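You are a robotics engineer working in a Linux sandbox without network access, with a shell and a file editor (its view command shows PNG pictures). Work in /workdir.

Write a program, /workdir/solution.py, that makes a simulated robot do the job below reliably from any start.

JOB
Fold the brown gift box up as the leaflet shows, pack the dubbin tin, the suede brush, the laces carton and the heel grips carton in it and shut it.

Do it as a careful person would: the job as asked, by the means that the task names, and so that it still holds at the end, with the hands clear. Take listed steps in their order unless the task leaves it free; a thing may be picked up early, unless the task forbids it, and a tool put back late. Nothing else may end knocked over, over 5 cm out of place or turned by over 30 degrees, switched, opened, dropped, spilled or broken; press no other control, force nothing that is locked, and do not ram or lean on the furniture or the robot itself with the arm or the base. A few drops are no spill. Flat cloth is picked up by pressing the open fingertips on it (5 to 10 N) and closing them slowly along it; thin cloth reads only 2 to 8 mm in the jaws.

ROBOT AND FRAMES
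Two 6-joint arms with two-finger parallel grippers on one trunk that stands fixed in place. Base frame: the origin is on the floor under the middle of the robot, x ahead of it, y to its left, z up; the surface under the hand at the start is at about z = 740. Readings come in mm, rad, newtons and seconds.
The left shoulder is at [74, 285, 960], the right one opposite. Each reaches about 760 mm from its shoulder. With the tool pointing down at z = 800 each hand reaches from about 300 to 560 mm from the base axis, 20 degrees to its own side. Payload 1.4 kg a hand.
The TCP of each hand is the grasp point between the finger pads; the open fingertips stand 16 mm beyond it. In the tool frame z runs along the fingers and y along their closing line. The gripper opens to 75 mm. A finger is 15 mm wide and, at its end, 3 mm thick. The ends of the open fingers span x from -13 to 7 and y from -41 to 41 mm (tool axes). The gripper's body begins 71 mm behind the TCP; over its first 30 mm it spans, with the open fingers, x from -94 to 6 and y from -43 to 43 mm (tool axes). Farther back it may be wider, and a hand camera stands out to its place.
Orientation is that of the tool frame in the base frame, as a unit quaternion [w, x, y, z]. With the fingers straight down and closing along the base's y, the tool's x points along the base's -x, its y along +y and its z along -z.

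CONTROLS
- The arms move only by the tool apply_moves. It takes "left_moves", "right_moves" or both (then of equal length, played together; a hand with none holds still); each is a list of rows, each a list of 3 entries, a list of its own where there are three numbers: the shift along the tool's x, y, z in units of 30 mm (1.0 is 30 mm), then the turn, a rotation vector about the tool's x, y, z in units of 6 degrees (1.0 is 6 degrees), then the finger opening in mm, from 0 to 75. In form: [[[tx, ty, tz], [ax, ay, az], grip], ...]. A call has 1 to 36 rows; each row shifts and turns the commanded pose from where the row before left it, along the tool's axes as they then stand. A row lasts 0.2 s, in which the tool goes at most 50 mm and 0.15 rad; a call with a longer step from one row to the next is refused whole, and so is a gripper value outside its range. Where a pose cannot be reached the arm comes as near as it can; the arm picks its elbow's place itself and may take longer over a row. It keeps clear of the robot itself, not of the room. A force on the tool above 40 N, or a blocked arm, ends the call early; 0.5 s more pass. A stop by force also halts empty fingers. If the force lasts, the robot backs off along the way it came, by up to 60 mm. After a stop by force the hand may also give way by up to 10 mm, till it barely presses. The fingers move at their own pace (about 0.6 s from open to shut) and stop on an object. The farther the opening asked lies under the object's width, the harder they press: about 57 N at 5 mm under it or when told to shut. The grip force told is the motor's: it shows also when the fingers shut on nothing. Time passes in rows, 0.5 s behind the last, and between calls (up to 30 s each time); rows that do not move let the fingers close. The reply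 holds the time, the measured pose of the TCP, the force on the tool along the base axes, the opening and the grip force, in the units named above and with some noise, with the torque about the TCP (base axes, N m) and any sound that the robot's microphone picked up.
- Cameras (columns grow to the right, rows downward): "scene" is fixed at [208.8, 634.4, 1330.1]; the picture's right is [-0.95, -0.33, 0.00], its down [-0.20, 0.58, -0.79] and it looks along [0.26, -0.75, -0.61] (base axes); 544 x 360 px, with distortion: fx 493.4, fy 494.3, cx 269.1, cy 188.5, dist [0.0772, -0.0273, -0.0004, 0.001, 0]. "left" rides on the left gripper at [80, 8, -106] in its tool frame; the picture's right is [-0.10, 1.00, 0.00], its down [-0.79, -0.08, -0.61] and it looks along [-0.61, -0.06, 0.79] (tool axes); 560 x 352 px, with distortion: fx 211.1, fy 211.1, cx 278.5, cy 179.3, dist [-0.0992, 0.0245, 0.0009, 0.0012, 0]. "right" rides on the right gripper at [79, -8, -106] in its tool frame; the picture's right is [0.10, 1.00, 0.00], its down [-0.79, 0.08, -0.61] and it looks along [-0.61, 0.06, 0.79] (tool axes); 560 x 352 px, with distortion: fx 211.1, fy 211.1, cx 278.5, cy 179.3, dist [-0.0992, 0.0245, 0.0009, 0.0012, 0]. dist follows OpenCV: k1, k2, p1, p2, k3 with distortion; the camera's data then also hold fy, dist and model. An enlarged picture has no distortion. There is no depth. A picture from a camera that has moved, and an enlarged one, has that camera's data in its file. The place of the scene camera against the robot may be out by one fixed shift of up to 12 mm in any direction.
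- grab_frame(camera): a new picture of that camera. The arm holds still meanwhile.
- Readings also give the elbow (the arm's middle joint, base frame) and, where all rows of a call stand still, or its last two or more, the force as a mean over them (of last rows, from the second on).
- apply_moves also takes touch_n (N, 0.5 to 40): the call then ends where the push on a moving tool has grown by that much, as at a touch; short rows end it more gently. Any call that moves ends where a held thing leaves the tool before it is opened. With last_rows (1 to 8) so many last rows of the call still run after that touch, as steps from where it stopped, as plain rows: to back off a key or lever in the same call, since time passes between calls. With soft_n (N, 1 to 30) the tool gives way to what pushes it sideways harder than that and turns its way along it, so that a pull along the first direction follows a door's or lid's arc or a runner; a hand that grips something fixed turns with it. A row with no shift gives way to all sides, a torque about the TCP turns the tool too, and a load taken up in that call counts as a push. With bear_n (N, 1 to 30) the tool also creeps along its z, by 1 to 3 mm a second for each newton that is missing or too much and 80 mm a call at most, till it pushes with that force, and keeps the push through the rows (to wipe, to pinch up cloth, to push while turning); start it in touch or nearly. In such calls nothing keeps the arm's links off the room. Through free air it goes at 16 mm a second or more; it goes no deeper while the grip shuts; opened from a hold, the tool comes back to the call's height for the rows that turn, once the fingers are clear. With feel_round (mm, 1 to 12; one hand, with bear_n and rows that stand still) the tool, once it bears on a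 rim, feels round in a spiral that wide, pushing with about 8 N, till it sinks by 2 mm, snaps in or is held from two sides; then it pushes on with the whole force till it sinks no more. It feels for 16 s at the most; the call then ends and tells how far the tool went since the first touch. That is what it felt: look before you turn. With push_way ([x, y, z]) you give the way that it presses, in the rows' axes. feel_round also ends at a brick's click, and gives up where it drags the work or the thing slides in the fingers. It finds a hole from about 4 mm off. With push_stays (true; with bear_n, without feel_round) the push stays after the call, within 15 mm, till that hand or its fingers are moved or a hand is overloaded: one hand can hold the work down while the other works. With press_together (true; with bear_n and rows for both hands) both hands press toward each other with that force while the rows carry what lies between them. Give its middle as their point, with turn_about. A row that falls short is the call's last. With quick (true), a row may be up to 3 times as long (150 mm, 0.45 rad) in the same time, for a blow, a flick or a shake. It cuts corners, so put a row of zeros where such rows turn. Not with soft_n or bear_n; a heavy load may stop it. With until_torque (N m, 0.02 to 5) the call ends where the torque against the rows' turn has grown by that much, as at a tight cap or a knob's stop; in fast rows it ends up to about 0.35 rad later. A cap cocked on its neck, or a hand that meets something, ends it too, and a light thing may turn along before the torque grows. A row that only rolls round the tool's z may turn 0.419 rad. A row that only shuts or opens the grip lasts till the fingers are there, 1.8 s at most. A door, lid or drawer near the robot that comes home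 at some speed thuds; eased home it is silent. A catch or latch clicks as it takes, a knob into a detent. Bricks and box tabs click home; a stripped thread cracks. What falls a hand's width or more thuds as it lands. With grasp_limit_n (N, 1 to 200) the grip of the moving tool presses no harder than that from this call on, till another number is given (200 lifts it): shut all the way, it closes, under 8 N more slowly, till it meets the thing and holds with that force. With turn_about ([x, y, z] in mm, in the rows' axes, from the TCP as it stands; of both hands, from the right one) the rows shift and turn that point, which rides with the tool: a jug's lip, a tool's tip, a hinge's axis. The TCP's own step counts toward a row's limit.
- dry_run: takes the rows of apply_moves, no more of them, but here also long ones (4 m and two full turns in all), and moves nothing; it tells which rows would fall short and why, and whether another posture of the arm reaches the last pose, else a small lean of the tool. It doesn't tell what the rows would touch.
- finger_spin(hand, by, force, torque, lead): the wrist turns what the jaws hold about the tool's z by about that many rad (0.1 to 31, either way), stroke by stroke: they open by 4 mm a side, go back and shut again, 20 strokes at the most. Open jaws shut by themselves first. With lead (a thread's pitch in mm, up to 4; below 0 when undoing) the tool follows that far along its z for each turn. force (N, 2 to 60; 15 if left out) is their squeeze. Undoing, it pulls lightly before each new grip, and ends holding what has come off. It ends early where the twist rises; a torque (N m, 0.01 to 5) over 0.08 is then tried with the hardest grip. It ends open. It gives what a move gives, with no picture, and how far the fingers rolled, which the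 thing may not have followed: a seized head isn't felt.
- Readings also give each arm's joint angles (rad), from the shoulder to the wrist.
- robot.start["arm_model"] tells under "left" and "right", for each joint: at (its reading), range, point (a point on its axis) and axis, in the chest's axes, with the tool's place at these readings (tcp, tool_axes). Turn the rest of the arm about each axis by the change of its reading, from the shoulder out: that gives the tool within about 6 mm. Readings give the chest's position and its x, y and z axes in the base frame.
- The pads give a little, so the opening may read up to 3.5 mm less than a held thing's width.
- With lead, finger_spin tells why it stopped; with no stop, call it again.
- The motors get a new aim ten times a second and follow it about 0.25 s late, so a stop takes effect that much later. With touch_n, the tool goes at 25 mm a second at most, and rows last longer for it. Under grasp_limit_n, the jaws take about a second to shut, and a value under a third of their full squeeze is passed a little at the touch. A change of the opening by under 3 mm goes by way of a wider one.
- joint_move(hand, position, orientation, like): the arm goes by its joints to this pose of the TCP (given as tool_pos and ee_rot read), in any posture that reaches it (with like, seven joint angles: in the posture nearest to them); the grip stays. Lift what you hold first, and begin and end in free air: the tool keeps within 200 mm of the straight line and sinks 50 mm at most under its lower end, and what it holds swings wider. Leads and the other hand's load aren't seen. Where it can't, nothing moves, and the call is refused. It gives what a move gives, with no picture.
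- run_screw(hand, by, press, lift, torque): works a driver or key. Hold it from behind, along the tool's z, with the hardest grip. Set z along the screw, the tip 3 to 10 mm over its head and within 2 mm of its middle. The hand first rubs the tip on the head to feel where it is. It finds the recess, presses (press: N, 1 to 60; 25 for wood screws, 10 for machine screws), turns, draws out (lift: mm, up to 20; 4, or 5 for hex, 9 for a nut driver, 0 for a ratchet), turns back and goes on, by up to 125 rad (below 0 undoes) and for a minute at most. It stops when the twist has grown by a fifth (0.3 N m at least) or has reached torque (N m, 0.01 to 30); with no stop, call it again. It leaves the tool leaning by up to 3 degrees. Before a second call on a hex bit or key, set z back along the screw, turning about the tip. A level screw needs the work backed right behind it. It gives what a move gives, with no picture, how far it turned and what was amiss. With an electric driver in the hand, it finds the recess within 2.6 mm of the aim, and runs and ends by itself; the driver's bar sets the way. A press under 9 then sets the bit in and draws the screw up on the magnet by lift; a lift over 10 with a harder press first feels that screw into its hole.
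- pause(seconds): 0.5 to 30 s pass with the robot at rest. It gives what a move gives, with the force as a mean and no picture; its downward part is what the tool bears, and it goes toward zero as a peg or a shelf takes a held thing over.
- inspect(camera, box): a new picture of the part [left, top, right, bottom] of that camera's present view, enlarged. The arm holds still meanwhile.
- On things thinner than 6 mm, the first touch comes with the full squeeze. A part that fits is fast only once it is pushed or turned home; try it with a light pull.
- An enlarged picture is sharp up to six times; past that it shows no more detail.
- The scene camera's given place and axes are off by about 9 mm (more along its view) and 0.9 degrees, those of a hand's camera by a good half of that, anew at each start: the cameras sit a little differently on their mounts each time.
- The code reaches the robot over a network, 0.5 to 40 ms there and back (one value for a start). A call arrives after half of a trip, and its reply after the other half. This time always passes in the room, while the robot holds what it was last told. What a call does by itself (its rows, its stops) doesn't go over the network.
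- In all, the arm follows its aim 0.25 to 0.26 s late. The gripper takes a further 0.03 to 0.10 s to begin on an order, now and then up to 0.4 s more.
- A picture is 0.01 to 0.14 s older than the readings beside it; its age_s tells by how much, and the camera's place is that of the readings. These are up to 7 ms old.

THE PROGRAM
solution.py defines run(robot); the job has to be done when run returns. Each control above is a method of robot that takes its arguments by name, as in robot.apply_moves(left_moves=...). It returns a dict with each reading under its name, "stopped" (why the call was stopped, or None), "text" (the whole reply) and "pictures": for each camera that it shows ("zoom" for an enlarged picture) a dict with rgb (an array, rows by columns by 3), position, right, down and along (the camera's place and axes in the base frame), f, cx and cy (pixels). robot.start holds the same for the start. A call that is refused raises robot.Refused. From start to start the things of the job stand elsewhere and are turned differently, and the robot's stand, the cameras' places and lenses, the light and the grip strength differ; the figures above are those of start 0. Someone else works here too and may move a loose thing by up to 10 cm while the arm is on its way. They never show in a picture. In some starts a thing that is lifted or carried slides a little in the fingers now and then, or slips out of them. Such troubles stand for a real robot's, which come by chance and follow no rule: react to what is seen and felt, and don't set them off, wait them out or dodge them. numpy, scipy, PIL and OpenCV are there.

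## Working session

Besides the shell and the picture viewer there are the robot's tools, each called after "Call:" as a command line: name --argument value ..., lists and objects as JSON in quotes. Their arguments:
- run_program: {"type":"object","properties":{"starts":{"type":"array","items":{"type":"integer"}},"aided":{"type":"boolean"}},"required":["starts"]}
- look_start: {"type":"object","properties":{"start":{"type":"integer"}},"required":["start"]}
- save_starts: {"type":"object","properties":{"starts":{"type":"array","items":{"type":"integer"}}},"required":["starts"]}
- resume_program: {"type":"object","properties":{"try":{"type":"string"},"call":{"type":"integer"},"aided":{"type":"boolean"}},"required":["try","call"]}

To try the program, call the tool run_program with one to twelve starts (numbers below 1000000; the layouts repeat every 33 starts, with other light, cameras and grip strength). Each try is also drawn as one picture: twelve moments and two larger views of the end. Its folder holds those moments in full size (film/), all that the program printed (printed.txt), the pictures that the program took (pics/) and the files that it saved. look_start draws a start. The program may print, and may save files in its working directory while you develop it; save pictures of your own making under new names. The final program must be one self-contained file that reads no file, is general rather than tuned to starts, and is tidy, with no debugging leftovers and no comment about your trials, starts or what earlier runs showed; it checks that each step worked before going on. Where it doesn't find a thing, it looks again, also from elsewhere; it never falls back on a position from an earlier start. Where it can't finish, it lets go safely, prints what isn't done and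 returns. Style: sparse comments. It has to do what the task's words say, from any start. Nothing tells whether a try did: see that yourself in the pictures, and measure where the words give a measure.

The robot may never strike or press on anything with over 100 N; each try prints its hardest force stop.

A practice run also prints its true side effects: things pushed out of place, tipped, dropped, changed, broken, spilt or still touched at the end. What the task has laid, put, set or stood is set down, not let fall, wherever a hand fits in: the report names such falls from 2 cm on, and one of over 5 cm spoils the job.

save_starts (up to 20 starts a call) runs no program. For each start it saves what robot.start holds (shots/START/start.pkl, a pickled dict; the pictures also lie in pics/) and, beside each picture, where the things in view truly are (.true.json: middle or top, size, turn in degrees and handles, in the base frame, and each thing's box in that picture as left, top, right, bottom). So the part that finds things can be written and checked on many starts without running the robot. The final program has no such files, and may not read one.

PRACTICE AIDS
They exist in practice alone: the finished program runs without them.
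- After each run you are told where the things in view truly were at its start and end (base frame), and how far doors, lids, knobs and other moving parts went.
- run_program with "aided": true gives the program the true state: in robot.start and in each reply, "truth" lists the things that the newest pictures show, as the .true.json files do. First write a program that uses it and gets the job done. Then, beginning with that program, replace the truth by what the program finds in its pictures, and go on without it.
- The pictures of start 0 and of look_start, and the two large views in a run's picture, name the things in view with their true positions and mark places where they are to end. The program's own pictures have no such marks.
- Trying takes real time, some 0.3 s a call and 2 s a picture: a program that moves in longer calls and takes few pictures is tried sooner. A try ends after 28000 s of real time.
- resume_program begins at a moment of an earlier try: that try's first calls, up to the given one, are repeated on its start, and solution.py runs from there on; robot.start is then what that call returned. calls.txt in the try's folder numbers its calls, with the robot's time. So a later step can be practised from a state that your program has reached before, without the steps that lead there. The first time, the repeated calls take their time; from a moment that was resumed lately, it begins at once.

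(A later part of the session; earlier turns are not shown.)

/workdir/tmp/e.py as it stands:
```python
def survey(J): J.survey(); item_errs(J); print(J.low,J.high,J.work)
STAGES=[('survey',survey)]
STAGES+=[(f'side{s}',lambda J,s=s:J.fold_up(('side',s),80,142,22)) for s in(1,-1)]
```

```bash
cd /workdir && ls && cat order.txt && wc -l src/*.py tmp/head.py tmp/e.py
```

```text
__pycache__
b.sh
ck
dev.py
fake.py
last.sh
lib.py
montage.py
order.txt
pics
pm.py
py
pz.py
rr.sh
runs
shots
solution.py
src
src_v1
start0
tmp
kin model motion fit search world plan moves job
   291 src/fit.py
   582 src/job.py
   116 src/kin.py
   123 src/model.py
   169 src/motion.py
   371 src/moves.py
   108 src/plan.py
   132 src/search.py
   125 src/world.py
    78 tmp/head.py
     3 tmp/e.py
  2098 total
```

```bash
cd /workdir && cat src/job.py
```

```text
# ---------------------------------------------------------------- the job

# Places (x, y, z, turn) from which the hands' cameras see the bench.
LOOKOUTS = [{"left": (420, 215, 950, -90), "right": (420, -230, 950, -90)},
            {"left": (330, 150, 950, 0), "right": (330, -280, 950, 0)},
            {"left": (445, 170, 910, 0), "right": (470, -280, 910, 0)},
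            {"left": (320, 50, 935, -20), "right": (320, -170, 950, 20)}]
BENCH = (170, -530), (730, 300)


class Moved(Trouble):
    """The box was found somewhere else."""


class Job:
    def __init__(self, robot):
        self.robot, self.rig = robot, Rig(robot)
        self.world = World(self.rig, (430, -90, 0))
        self.items, self.packed = {}, {}
        self.low, self.high = vec(310, -440), vec(630, 225)  # the part of the bench that is known to be free
        self.work = None

    # ------------------------------------------------------------ getting about

    def blocks(self, without=None):
        (_, right), (far, left) = self.low, self.high
        around = [((0, right - 300, 0), (1500, right, 2000)), ((far, -900, 0), (1500, 900, TABLE + 40)),
                  ((far + 50, -900, 0), (1500, 900, TABLE + 200)), ((0, left, 0), (1500, 900, TABLE + 20)),
                  ((0, left + 30, 0), (1500, 900, TABLE + 68)), ((200, left + 190, 0), (1500, 900, TABLE + 200))]
        return ([(np.eye(4), np.array(corners, float)) for corners in around]
                + [(item.T, item.bounds) for item in self.items.values() if item is not without]
                + [(self.world.box @ item.T, item.bounds) for item in self.packed.values()])

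    def room(self, box=None, folds=None, without=None):
        return Room(self.world.box if box is None else box, {**self.world.angles, **(folds or {})}, self.blocks(without))

    def route(self, hand, goal):
        arm, room = self.rig.arm[hand], self.room()
        other = hull_at(OTHER[hand], self.rig.arm[OTHER[hand]].goal)

        def clearance(step):
            P = hull_at(hand, step)
            return min(room.clearance(P), apart(P, other) - 20)

        first = Step(arm.goal.T, goal.grip)
        need = min(25, room.clearance(hull_at(hand, first)), room.clearance(hull_at(hand, goal))) - 1
        best = min(need, 4), None
        for up, down in ((0, 0), (40, 0), (0, 40), (40, 40), (90, 40), (40, 90), (90, 90), (160, 160), (230, 230)):
            a, b = Step(raised(hand, first.T, up), goal.grip), Step(raised(hand, goal.T, down), goal.grip)
            path = by_joints(hand, first, a)[:99 * up] + by_joints(hand, a, b)[:-1] + [b][:down] + by_joints(hand, b, goal)
            if min(arm.room(s.T) for s in path) < 0:
                continue
            clear = min(map(clearance, path))
            if clear >= best[0]:
                best = clear, path
            if clear >= need:
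                break
        return best[1]

    def travel(self, hand, goal):
        path = self.route(hand, goal)
        if path is None:
            aside = self.route(OTHER[hand], rest_step(OTHER[hand]))
            if aside:
                self.rig.play(**{OTHER[hand]: aside})
                path = self.route(hand, goal)
        if path is None:
            raise Trouble(f"no free way for the {hand} hand")
        self.rig.play(**{hand: path})

    def rest(self, hand):
        if gap(self.rig.arm[hand].goal.T, rest_step(hand).T)[0] > 30:
            self.travel(hand, rest_step(hand))

    def do(self, hand, *steps, speed=8.0, turn=6.0, **options):
        """Plays steps that are given in the box frame."""
        return self.rig.play(**{hand: self.rig.line(hand, *(s.moved(self.world.box) for s in steps), speed=speed, turn=turn)}, **options)

    def lift_off(self, hand, up):
        """Takes the load off a pressed fingertip where it has got to, so that it does not drag the card."""
        arm = self.rig.arm[hand]
        off = (move_pts(arm.true(), arm.goal.at) - move_pts(arm.goal.T, arm.goal.at)) * (1, 1, 0)
        here = arm.goal.moved(pose(p=0.6 * off))
        self.rig.go(hand, here.slack(), here.slack(up), speed=12)

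    def retreat(self):
        """Opens pinching fingers a little and lifts the hands off the work."""
        for hand, arm in self.rig.arm.items():
            arm.resync()
            if arm.true()[2, 3] < TABLE + 125:
                grip = min(arm.width + 12, 75) if self.rig.last[hand + "_grip_force"] > 3 and arm.width > 1 else arm.width
                for lift in (0, TABLE + 130 - arm.true()[2, 3]):
                    with suppress(Trouble):
                        self.rig.play(**{hand: self.rig.line(hand, *[Step(raised(hand, arm.true(), lift), max(grip, 0))] * 3, speed=12)},
                                      grasp_limit_n=200)

    # ------------------------------------------------------------ looking

    def lookout(self, places):
        for hand, (x, y, z, turn) in places.items():
            self.travel(hand, Step(pose(rot(EZ, turn) @ DOWN, (x, y, z)), 75))
        return {hand: self.world.picture(hand) for hand in places}

    def find_box(self, centre, radius, turns):
        W = self.world
        for k in (None, 1, 3, 2):
            views = self.lookout(LOOKOUTS[k]) if k else {hand: W.picture(hand) for hand in HANDS}
            scene = View(self.robot.start["pictures"]["scene"])
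            px = scene.pixels([(centre[0] + x, centre[1] + y, TABLE) for x, y in product((-330, 330), repeat=2)])
            box = np.r_[np.maximum(px.min(0), 0), np.minimum(px.max(0), scene.size)].astype(int).tolist()
            scene = View(self.robot.inspect(camera="scene", box=box)["pictures"]["zoom"])
            places = []
            for view, camera in [(scene, scene.T), *((v, W.camera(h)) for h, v in views.items())]:
                for _, *place in search_box(view, camera, W.angles, centre, radius, turns)[:3]:
                    if all(math.dist(place[:2], p[:2]) > 20 or abs(wrap(place[2] - p[2])) > 8 for p in places):
                        places.append(place)
            if W.search(views, places, 22):
                return
        raise Trouble("the box is not to be seen")

    def look(self, hand, held=None):
        """Brings the belief up to date from this hand's picture."""
        W = self.world
        view = W.picture(hand, held)
        if W.take(hand, view):
            return
        before = W.box
        places = search_box(view, W.camera(hand), W.angles, W.place, 125, W.place[2] + np.arange(-36, 37, 3))
        if not W.search({hand: view}, [W.place] + [p[1:] for p in places[:3]], 12):
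            raise Trouble("the box does not look as it should")
        if max(np.divide(gap(before, W.box), (15, 5))) > 1:
            raise Moved("the box has moved")

    def is_free(self, name, place):
        """Whether nothing else is known to lie there."""
        return all(math.dist(place[:2], item.T[:2, 3]) > 42 for n, item in self.items.items() if n != name)

    def find_items(self, names, low, high):
        """Looks over that part of the bench, from one place after another, till all are found."""
        W, seen = self.world, {name: [] for name in names}
        for places in LOOKOUTS:
            for hand, view in self.lookout(places).items():
                W.take(hand, view)
                for name in seen:
                    seen[name].append(search_item(view, W.camera(hand), Item(name), low, high))
            for name, views in list(seen.items()):
                def support(place):
                    return sum(max((v - 0.12 for v, p in found if math.dist(p[:2], place[:2]) < 25 and v > 0.12), default=0) for found in views)
                best = max(((support(p), v, *p) for found in views for v, p in found if self.is_free(name, p)), default=(0,))
                print("   seen", name, np.round(best, 2).tolist())  #dev
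                if best[0] > 0.16:
                    self.items[name] = Item(name, lying(best[2:]))
                    del seen[name]
            if not seen:
                return
        raise Trouble(f"the {next(iter(seen))} is not to be seen")

    def find(self, name, hand):
        """Looks for the item from close above where it was."""
        W, item = self.world, self.items[name]
        view, centre = W.picture(hand), item.T[:2, 3]
        for reach, least in ((40, 0.2), (130, 0.2)):
            found = [(value, *place, rise) for rise in (-8, 0, 8)
                     for value, place in search_item(view, pose(p=rise * EZ) @ W.camera(hand), item, centre - reach, centre + reach)
                     if self.is_free(name, place)]
            value, *place, rise = max(found, default=(0, 0, 0, 0, 0))
            print("   find", name, round(value, 2), np.array(place), rise, place[:2] - centre)  #dev
            if value > least:
                item.T = lying(place)
                return
        self.find_items([name], np.maximum(centre - 200, BENCH[0]), np.minimum(centre + 200, BENCH[1]))

    def survey(self):
        W = self.world
        self.find_box(vec(430, -90), 260, np.arange(-180, 180, 4))
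        for hand in HANDS:
            self.rest(OTHER[hand])
            self.travel(hand, Step(pose(DOWN, (*np.clip(W.place[:2] + (-50, 40 * SIDE[hand]), (310, -200), (430, 100)), 880)), 75))
            self.look(hand)
        self.rest("right")
        self.find_items(ITEMS, *BENCH)
        card = move_pts(W.box, np.c_[MARKS[:, :2], 0 * MARKS[:, 0]])
        things = np.concatenate([move_pts(item.T, item.sole()) for item in self.items.values()])
        self.low = np.minimum(self.low, things.min(0)[:2] - (0, 32))
        self.high = np.max([self.high, things.max(0)[:2] + (15, 26), card.max(0)[:2] + 5], 0)
        self.work = vec(np.clip(self.high[0] - 260, 400, 435), -25, -98)

    # ------------------------------------------------------------ moving the box

    def shift_box(self, place):
        """Takes the box by an upright side and slides it to that place, with new holds as needed."""
        W, rig = self.world, self.rig
        self.clear_way(place)
        for _ in range(8):
            path = box_path(W.place, place)
            if np.linalg.norm(W.place[:2] - place[:2]) < 12 and abs(wrap(W.place[2] - place[2])) < 4:
                return
            boxes = [lying(p) for p in path]
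            rooms = [self.room(b) for b in boxes]
            best = 0, None
            for s, hand in product((1, -1), HANDS):
                for way in across(Handle, (0, -30, 30), s) if W.angles["side", s] > 60 else ():
                    merits = [Trial(rig.arm[hand], [way.at(z, 40).moved(W.box) for z in (20, 70)], rooms[0], way.touching).merit]
                    while merits[-1] > 0 and len(merits) <= len(boxes):
                        k = len(merits) - 1
                        merits.append(Trial(rig.arm[hand], [way.at(z, 40).moved(boxes[k]) for z in (20, 70)], rooms[k], way.touching).merit)
                    good = [m for m in merits if m > 0]
                    if len(good) > 2 and 6 * len(good) + min(good) - way.cost > best[0]:
                        best = 6 * len(good) + min(good) - way.cost, (hand, way, path[len(good) - 2])
            if best[1] is None:
                break
            hand, way, end = best[1]
            print("shift", hand, way.frame[:3, 3], way.flip, way.lean, end)  #dev
            self.rest(OTHER[hand])
            self.travel(hand, way.at(70, 40).moved(W.box))
            self.look(hand)
            self.do(hand, way.at(20, 40), speed=15)
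            rig.settle(hand, 3)
            rig.grip(hand, 0, 25)
            rig.play(**{hand: [way.at(20, 0).moved(lying(p)) for p in box_path(W.place, end, 3)]})
            rig.settle(hand, 3)
            W.moved_to(inv(way.at(20, 0).T), rig.arm[hand].true())
            rig.grip(hand, 40, 200)
            self.do(hand, way.at(70, 40), speed=15)
            self.look(hand)
        raise Trouble("the box does not get to its place")

    def clear_way(self, place):
        """Sets aside the items that lie where the card has to pass."""
        W = self.world
        for _ in range(6):
            rooms = [Room(lying(p), W.angles, []) for p in box_path(W.place, place, 6)]

            def spare(item, T):
                sole = move_pts(T, item.sole() + CARD * EZ)
                return min(min(room.distances(sole).min() for room in rooms) - 18, rooms[-1].distances(sole).min() - 42)

            item = min(self.items.values(), key=lambda item: spare(item, item.T), default=None)
            if item is None or spare(item, item.T) > -6:
                return
            others, spots = Room(W.box, W.angles, self.blocks(item)), []
            for p in product(np.arange(self.low[0] + 20, 600, 20), np.arange(self.low[1], self.high[1], 10), (0,) if item.round else (0, 90)):
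                T, cost = lying(p), math.dist(p[:2], item.T[:2, 3]) / 25 + abs(p[0] - 420) / 25
                if cost < 16 and others.distances(move_pts(T, item.sole() + CARD * EZ)).min() > 17:
                    spots.append((cost, T))
            spots = list(islice(((cost, T) for cost, T in sorted(spots, key=lambda s: s[0]) if spare(item, T) > 0), 36))[::3]
            hand, grasp, T = self.pick(item.name, lambda: spots, 16)
            self.put(hand, grasp, T, 18)
            item.T = T
            self.find(item.name, hand)
        raise Trouble("the items stay in the way of the box")

    # ------------------------------------------------------------ folding

    def one_way(self, name, ways):
        best = choose_one(self.rig.arm, self.world.box, ways, self.room())
        if best is None:
            raise Trouble(f"no way to reach the {name}")
        print("way", name, round(best[0], 1), best[1], best[2].flip, best[2].lean, best[2].frame[:3, 3])  #dev
        self.rest(OTHER[best[1]])
        return best[1:]

    def take_places(self, name):
        W = self.world
        later = self.room(folds={"back": 92, "lid": 14}) if name == "back" else None
        best = choose(self.rig.arm, W.box, *fold_moves(name), self.room(), later)
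        if best is None:
            raise Trouble(f"no way to reach the {name}")
        _, hand, way, hold = best
        print("way", name, hand, round(best[0], 1), {k: v for k, v in way.__dict__.items() if k in ("flip", "lean", "first", "last")}, move_pts(hold.T, hold.at), hold.T[:3, 2])  #dev
        self.travel(hand, way.above(45).moved(W.box))
        self.look(hand)
        self.travel(OTHER[hand], hold.slack(45).moved(W.box))
        self.do(OTHER[hand], hold.slack(2), hold, speed=12)
        return hand, way, hold

    def let_go(self, hand, hold):
        self.do(OTHER[hand], hold.slack(), hold.slack(60), speed=15)
        self.world.loosen(3, 1.5)

    def lever(self, hand, way, rest, slant, goal, wait):
        """One hold on a panel that stands at rest degrees. Tells how the fingertips slid if it was missed."""
        rig, arm, flat = self.rig, self.rig.arm[hand], rest < 8
        first, press, low = (slant, 11, 0) if flat else (0, 24, way.edge(rest)[1] / 2)
< truncated lines 287-293 >
...      before, meets = arm.true()[:3, 3], way.opening(first, rest)
        self.do(hand, *[way.stand(first, 75 if flat else meets, meets - 26, press)] * 5, grasp_limit_n=10)
        span, outward = arm.width, (arm.true()[:3, 3] - before) @ (self.world.box @ way.frame)[:3, 1]
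        print("   rest", round(rest), "foot", round(way.foot), "slant", slant, "span", round(span - meets, 1), "outward", round(outward, 1), rig.last[hand + "_grip_force"])  #dev
        if span < meets - 22:
            self.do(hand, *[way.stand(first, 75, press=press / 2)] * 3, grasp_limit_n=200)
            return outward
        way.foot += min(span + 2.5 - meets, 0) if flat else 0
        shut = way.opening(way.tilt, goal if way.foot > 35 else min(goal, 105))
        tilts = [*np.arange(first + 2, way.tilt, 3.5), *[way.tilt] * 5]
        steps = [way.stand(t, max(way.opening(t, min(way.carried(rest, first, t), goal)) - 3, shut), shut, 26) for t in tilts]
        if flat:
            self.do(hand, way.stand(first, span, span - 6, 24), *steps[:4], grasp_limit_n=15)
        self.do(hand, *steps[4 * flat:], grasp_limit_n=way.squeeze)
        print("   most", way.carried(rest, first, way.tilt), "w", round(arm.width, 1), "shut", round(shut, 1))  #dev
        self.mark(hand, "tipped")  #dev
        if way.foot > 35 and arm.width < way.opening(way.tilt, min(goal, 108)) + 2:
            self.do(hand, *[way.stand(way.tilt, shut, press=26)] * 4, grasp_limit_n=200)
            self.mark(hand, "curled")  #dev
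        else:
            wait = 4
        rig.wait(wait)
        self.do(hand, *[way.stand(t, w, press=22) for t, w in zip(np.linspace(way.tilt, 4, 6), np.linspace(min(arm.width + 8, 75), 75, 6))],
                grasp_limit_n=200)
        return None

    def fold_up(self, name, least, goal, wait):
        """Levers a side, a wing or the flap up, hold by hold, till it stays at the least angle."""
        W, slant = self.world, -2.0
        hand, way = self.one_way(name, lever_moves(name))
        self.travel(hand, way.set_for(0).stand(slant, 75, up=55).moved(W.box))
        for _ in range(10):
            self.look(hand)
            rest = W.angles[name]
            if rest > least:
                return
            outward = self.lever(hand, way.set_for(rest), rest, slant, goal, wait)
            self.lift_off(hand, 55)
            W.loosen(3, 1.5)
            if outward is None:
                W.expect(name, 0.57 * (min(way.carried(rest, 0, way.tilt), goal) - 9), 9)
            else:
                slant += 2 if outward > 0 else -1.7
        raise Trouble(f"the {name} does not come up")

    def fold_ear(self, name):
        hand, way, hold = self.take_places(name)
        self.do(hand, way.above(25), speed=15)
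        self.look(hand)
        self.do(hand, way.above(0), speed=8)
        self.rig.settle(hand, 2)
        self.do(hand, *way.close(), grasp_limit_n=200)
        self.do(hand, *way.sweep(), way.sweep()[-1], turn=8, grasp_limit_n=25)
        self.mark(hand, "end")  #dev
        self.rig.wait(10)
        self.do(hand, *[way.at(deg, 0) for deg in np.linspace(way.last, 82, 7)], *[way.at(80, 28)] * 3, way.at(80, 28, 45), turn=8)
        self.let_go(hand, hold)
        self.world.expect(name, 80, 9)
        self.look(hand)

    def pry(self):
        """Leaves a gap under the inner wall's edge."""
        W, rig = self.world, self.rig
        hand, way = self.one_way("inner wall", across(Pry, (0, -18, 18)))
        arm, slant = rig.arm[hand], -2.5
        self.travel(hand, way.astride(slant, 50).moved(W.box))
        self.look(hand)
        for _ in range(6):
            self.do(hand, way.astride(slant, 18), speed=12)
            self.look(hand)
            self.do(hand, way.astride(slant, 9), speed=5)
            rig.settle(hand)
            self.do(hand, way.astride(slant, 0), way.astride(slant, 0, 11), speed=3)
            before = arm.true()[:3, 3]
            self.do(hand, *[way.astride(slant, 0, 11, way.length + 3)] * 5, grasp_limit_n=10)
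            span, outward = arm.width, (arm.true()[:3, 3] - before) @ (W.box @ way.frame)[:3, 1]
            print("   slant", slant, "span", round(span - way.length, 1), "outward", round(outward, 1), rig.last[hand + "_grip_force"])  #dev
            held = False
            if span > way.length + 5:
                self.do(hand, way.astride(slant, 0, 22, span - 5), *[way.tipped(t, span, span - 5 - max(t, 0) / 5) for t in (-1, 2, *range(5, way.tilt, 4), way.tilt, way.tilt)],
                        grasp_limit_n=16)
                self.mark(hand, "tipped")  #dev
                held = rig.last[hand + "_grip_force"] > 3
                self.do(hand, way.tipped(6, span, span - 6, 12), *[way.tipped(6, span, way.wide, 2)] * 2)
            else:
                self.do(hand, *[way.astride(slant, 0, 2)] * 2)
            self.do(hand, way.astride(0, 22), speed=10)
            W.loosen(4, 2)
            if held:
                W.expect("rim", 9, 3)
                return
            slant += 2 if span <= way.length + 5 and outward > 0 else -1.7
        raise Trouble("the inner wall does not come up")

    def fold_front(self):
        W = self.world
        hand, way, hold = self.take_places("front")
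        self.do(hand, way.above(15), speed=15)
        self.look(hand)
        self.do(hand, way.above(6), speed=5)
        self.rig.settle(hand)
        self.do(hand, *way.sweep(), speed=6)
        self.mark(hand, "swept")  #dev
        self.rig.wait(10)
        self.do(hand, *way.back(), speed=12)
        self.mark(hand, "back")  #dev
        self.do(hand, *way.again(), speed=7)
        self.do(hand, *way.tuck(), way.tuck()[-1], speed=4)
        self.mark(hand, "tuck")  #dev
        self.do(hand, way.step((-12, 6), 0, 27, 0, (-3, 0)), *[way.astride(7, 0)] * 8, grasp_limit_n=25)
        self.do(hand, *[way.astride(7, 0)] * 5, grasp_limit_n=200)
        self.mark(hand, "squeezed")  #dev
        self.do(hand, *[way.astride(7, 12)] * 4, *[way.astride(18, 30)] * 3, way.astride(70, 30))
        self.let_go(hand, hold)
        for name, angle, doubt in (("front", 90, 1.5), ("rim", 82, 5), ("inner", 98, 5)):
            W.expect(name, angle, doubt)
        for s in (1, -1):
            W.expect(("front ear", s), 90)
            W.expect(("side", s), 89.5)
        self.look(hand)
        return hand, way

    def seat(self, hand, way):
        """Presses on the rim till both tabs have clicked."""
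        self.do(hand, way.on_rim(70), way.on_rim(56), way.on_rim(52))
        self.rig.settle(hand)
        for press in (10, 16, 22):
            self.do(hand, *[way.on_rim(45, press)] * 3, speed=3)
            self.mark(hand, f"press {press}")  #dev
            if self.rig.clicks >= 2 and press > 10:
                break
        self.lift_off(hand, 45)
        self.world.loosen(2, 1)
        for name in FRONT:
            self.world.expect(name, 90, 2)
        self.look(hand)
        if self.rig.clicks < 2:
            raise Trouble("the tabs have not clicked")

    def fold_back(self):
        hand, way, hold = self.take_places("back")
        self.do(hand, way.above(12), speed=10)
        self.rig.settle(hand, 1.5)
        self.do(hand, *way.sweep(), speed=7)
        self.mark(hand, "swept")  #dev
        self.rig.wait(15)
        self.do(hand, *way.back(), speed=15)
        self.let_go(hand, hold)
        self.world.expect("back", 48, 5)
        self.world.expect("lid", 2, 4)
        self.look(hand)

    # ------------------------------------------------------------ packing

    def carry_route(self, hand, item, grasp, A, B):
        """As low as the things on the way allow."""
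        arm, room = self.rig.arm[hand], self.room(without=item)
        other = hull_at(OTHER[hand], self.rig.arm[OTHER[hand]].goal)
        qa, qb = (joints_for(hand, grasp.at(66, 0).moved(T).T)[0] for T in (A, B))
        a, b = (move_pts(grasp.at(66, 0).moved(T).T, grasp.point) for T in (A, B))
        sole = move_pts(inv(grasp.T), item.sole())
        for up, early, back in product((0, 40, 80, 110, 135), (0.25, 0), (0, 35, 70)):
            tops = [p + up * EZ - back * unit((p - vec(60, 300 * SIDE[hand], 0)) * (1, 1, 0)) for p in (a + early * (b - a), b + early * (a - b))]
            corners = np.array([a, *tops, b])
            far = np.r_[0, np.cumsum(np.linalg.norm(np.diff(corners, axis=0), axis=1) + 0.01)]
            times = np.linspace(0, 1, math.ceil(max(far[-1] / 18, math.degrees(abs(qb - qa).max()) / 6)) + 1)
            path = [Step(tool_at(arm_frames(hand, qa + t * (qb - qa))[-1][:3, :3], [np.interp(t * far[-1], far, c) for c in corners.T],
                                 grasp.point), 0, at=grasp.point) for t in times]
            hulls = (hull(hand, joints_for(hand, s.T)[0], grasp.width) for s in path)
            if all(arm.room(s.T) > 0.02 and room.distances(move_pts(s.T, sole)).min() > 16 for s in path) and all(
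                    min(room.clearance(P), apart(P, other) - 20) > 3 for P in hulls):
                print("   carry", up, early, back)  #dev
                return path
        raise Trouble(f"no free way for the {item.name}")

    def pick(self, name, spots, spare):
        """Lifts the item in a way that suits one of the spots, and takes it over there."""
        rig, looked = self.rig, False
        for _ in range(7):
            item = self.items[name]
            best = choose_grasp(rig.arm, item, spots(), self.room(without=item), spare)
            if best is None:
                raise Trouble(f"no way to take the {name}")
            _, hand, grasp, A, B = best
            print("pick", name, round(best[0], 1), hand, grasp.lean, grasp.slant, A[:2, 3], round(heading(A[:3, 0])), B[:2, 3], round(heading(B[:3, 0])))  #dev
            arm, above = rig.arm[hand], grasp.taking(66, 45).moved(A)
            self.rest(OTHER[hand])
            if not looked or max(np.divide(gap(arm.goal.T, above.T), (22, 20))) > 1:
                self.travel(hand, above)
                self.find(name, hand)
                looked = True
                continue
            route = self.carry_route(hand, item, grasp, A, B)
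            rig.go(hand, grasp.taking(30, 22).moved(A), speed=12)
            rig.settle(hand, 1.5)
            rig.go(hand, grasp.taking(-2, 22).moved(A), speed=8)
            rig.settle(hand, 2, 2)
            rig.grip(hand, 0, 30)
            self.mark(hand, "gripped")  #dev
            if abs(arm.width + 1.5 - grasp.width) < 4:
                grasp.T[0, 3] += np.clip((inv(A) @ arm.true())[0, 3] - grasp.T[0, 3], -8, 8)
                rig.go(hand, grasp.taking(20, -75).moved(A), grasp.at(66, -75).moved(A), speed=12)
                rig.play(**{hand: route})
                if abs(arm.width + 1.5 - grasp.width) < 4:
                    return hand, grasp, B
            rig.grip(hand, min(grasp.width + 20, 75), 200)
            self.retreat()
            self.find(name, hand)
        raise Trouble(f"the {name} cannot be picked up")

    def put(self, hand, grasp, T, spare):
        """Sets the held item down and lets go; if it does not get down, lifts it again and tells so."""
        rig, arm = self.rig, self.rig.arm[hand]
        for up in (45, 9):
            rig.go(hand, grasp.at(up, -75).moved(T), speed=8)
            rig.settle(hand, 1.3, 2)
        rig.go(hand, grasp.at(-3, -75).moved(T), grasp.at(-3, -75, 3).moved(T), speed=4)
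        self.mark(hand, "down")  #dev
        down = arm.true()[2, 3] - arm.goal.T[2, 3] < 12
        rig.play(**{hand: [grasp.at(0, spare if down else -75).moved(T)] * 3}, grasp_limit_n=30)
        rig.go(hand, grasp.at(66, spare if down else -75).moved(T), speed=10)
        return down

    def pack(self, name):
        W, spot = self.world, lying(ITEMS[name][1], CARD)
        hand, grasp, B = self.pick(name, lambda: [(0, W.box @ spot)], 6)
        item, spot = self.items[name], inv(W.box) @ B
        corners = move_pts(inv(grasp.T), list(product(*(item.bounds + [[-4], [4]]).T)))
        for _ in range(3):
            self.look(hand, corners)
            if self.put(hand, grasp, W.box @ spot, 7):
                break
        item.T = spot
        self.packed[name] = self.items.pop(name)

    # ------------------------------------------------------------ shutting

    def both(self, **paths):
        """Moves the two hands together through as many steps each, given in the box frame."""
        self.rig.play(**{hand: [a.toward(b, t).moved(self.world.box) for a, b in zip(steps, steps[1:]) for t in (1 / 3, 2 / 3, 1)]
                         for hand, steps in paths.items()})

    def shut(self):
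        W, rig = self.world, self.rig
        room = self.room(folds={"back": 90, "lid": 90, "flap": 90})
        push, tuck = (choose_one({hand: rig.arm[hand]}, W.box, across(kind, (0,)), room) for hand, kind in (("right", Shut), ("left", Tuck)))
        if push is None or tuck is None:
            raise Trouble("no way to reach the lid")
        print("shut", [(round(w[0], 1), w[2].flip, w[2].lean) for w in (push, tuck)])  #dev
        push, tuck = push[2], tuck[2]
        self.rest("right")
        self.travel("left", tuck.foot(70).moved(W.box))
        self.look("left")
        self.do("left", tuck.foot(8), speed=10)
        rig.settle("left", 1.5)
        self.do("left", tuck.foot(-2), tuck.foot(0, 16), speed=4)
        steps = push.sweep(W.angles["back"])
        self.travel("right", steps[0].moved(W.box))
        self.look("right")
        self.do("right", steps[1])
        rig.settle("right", 2)
        self.do("right", *steps[2:], *[push.claw(32, 6, 1.5)] * 2, speed=6)
        self.mark("right", "claw")  #dev
        W.loosen(4, 1.5)
        W.expect("back", 90, 2)
        W.expect("lid", 57, 4)
        self.do("left", tuck.foot(0), tuck.foot(12), speed=6)
        self.do("left", tuck.step((-165, 70), 35, 0, 0), tuck.flap(40, 54, 0, 45), speed=12)
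        self.look("left")
        tuck.rest = W.angles["flap"]
        land, bend = tuck.land(), tuck.bend()
        self.do("left", land[0], speed=10)
        rig.settle("left", 1)
        self.do("left", land[1], speed=4)
        self.both(left=land[1:], right=[push.claw(32, down, 1.5) for down in (6, 3.5, 0)])
        self.mark("left", "landed")  #dev
        bend, backing = land[-1:] + bend, [push.claw(32, 0, 1.5)] + [push.claw(32, 0, s.force[0] + 1, 87) for s in bend]
        self.both(left=bend[:4], right=backing[:4])
        self.mark("left", "bent")  #dev
        self.both(left=bend[3:], right=backing[3:])
        self.mark("left", "lowered")  #dev
        self.both(left=bend[-1:] * 2 + tuck.leave(),
                  right=[backing[-1], push.claw(11, 6, -backing[-1].force[0], 87), push.claw(11, 8, 1, 87), push.press(12), push.press(15)])
        self.mark("left", "off")  #dev
        rig.wait(15)
        self.lift_off("right", 40)
        W.loosen(5, 2)
        for name, angle, doubt in (("back", 89, 2), ("lid", 93, 3), ("flap", 85, 0)):
            W.expect(name, angle, doubt)
        self.look("left")
```

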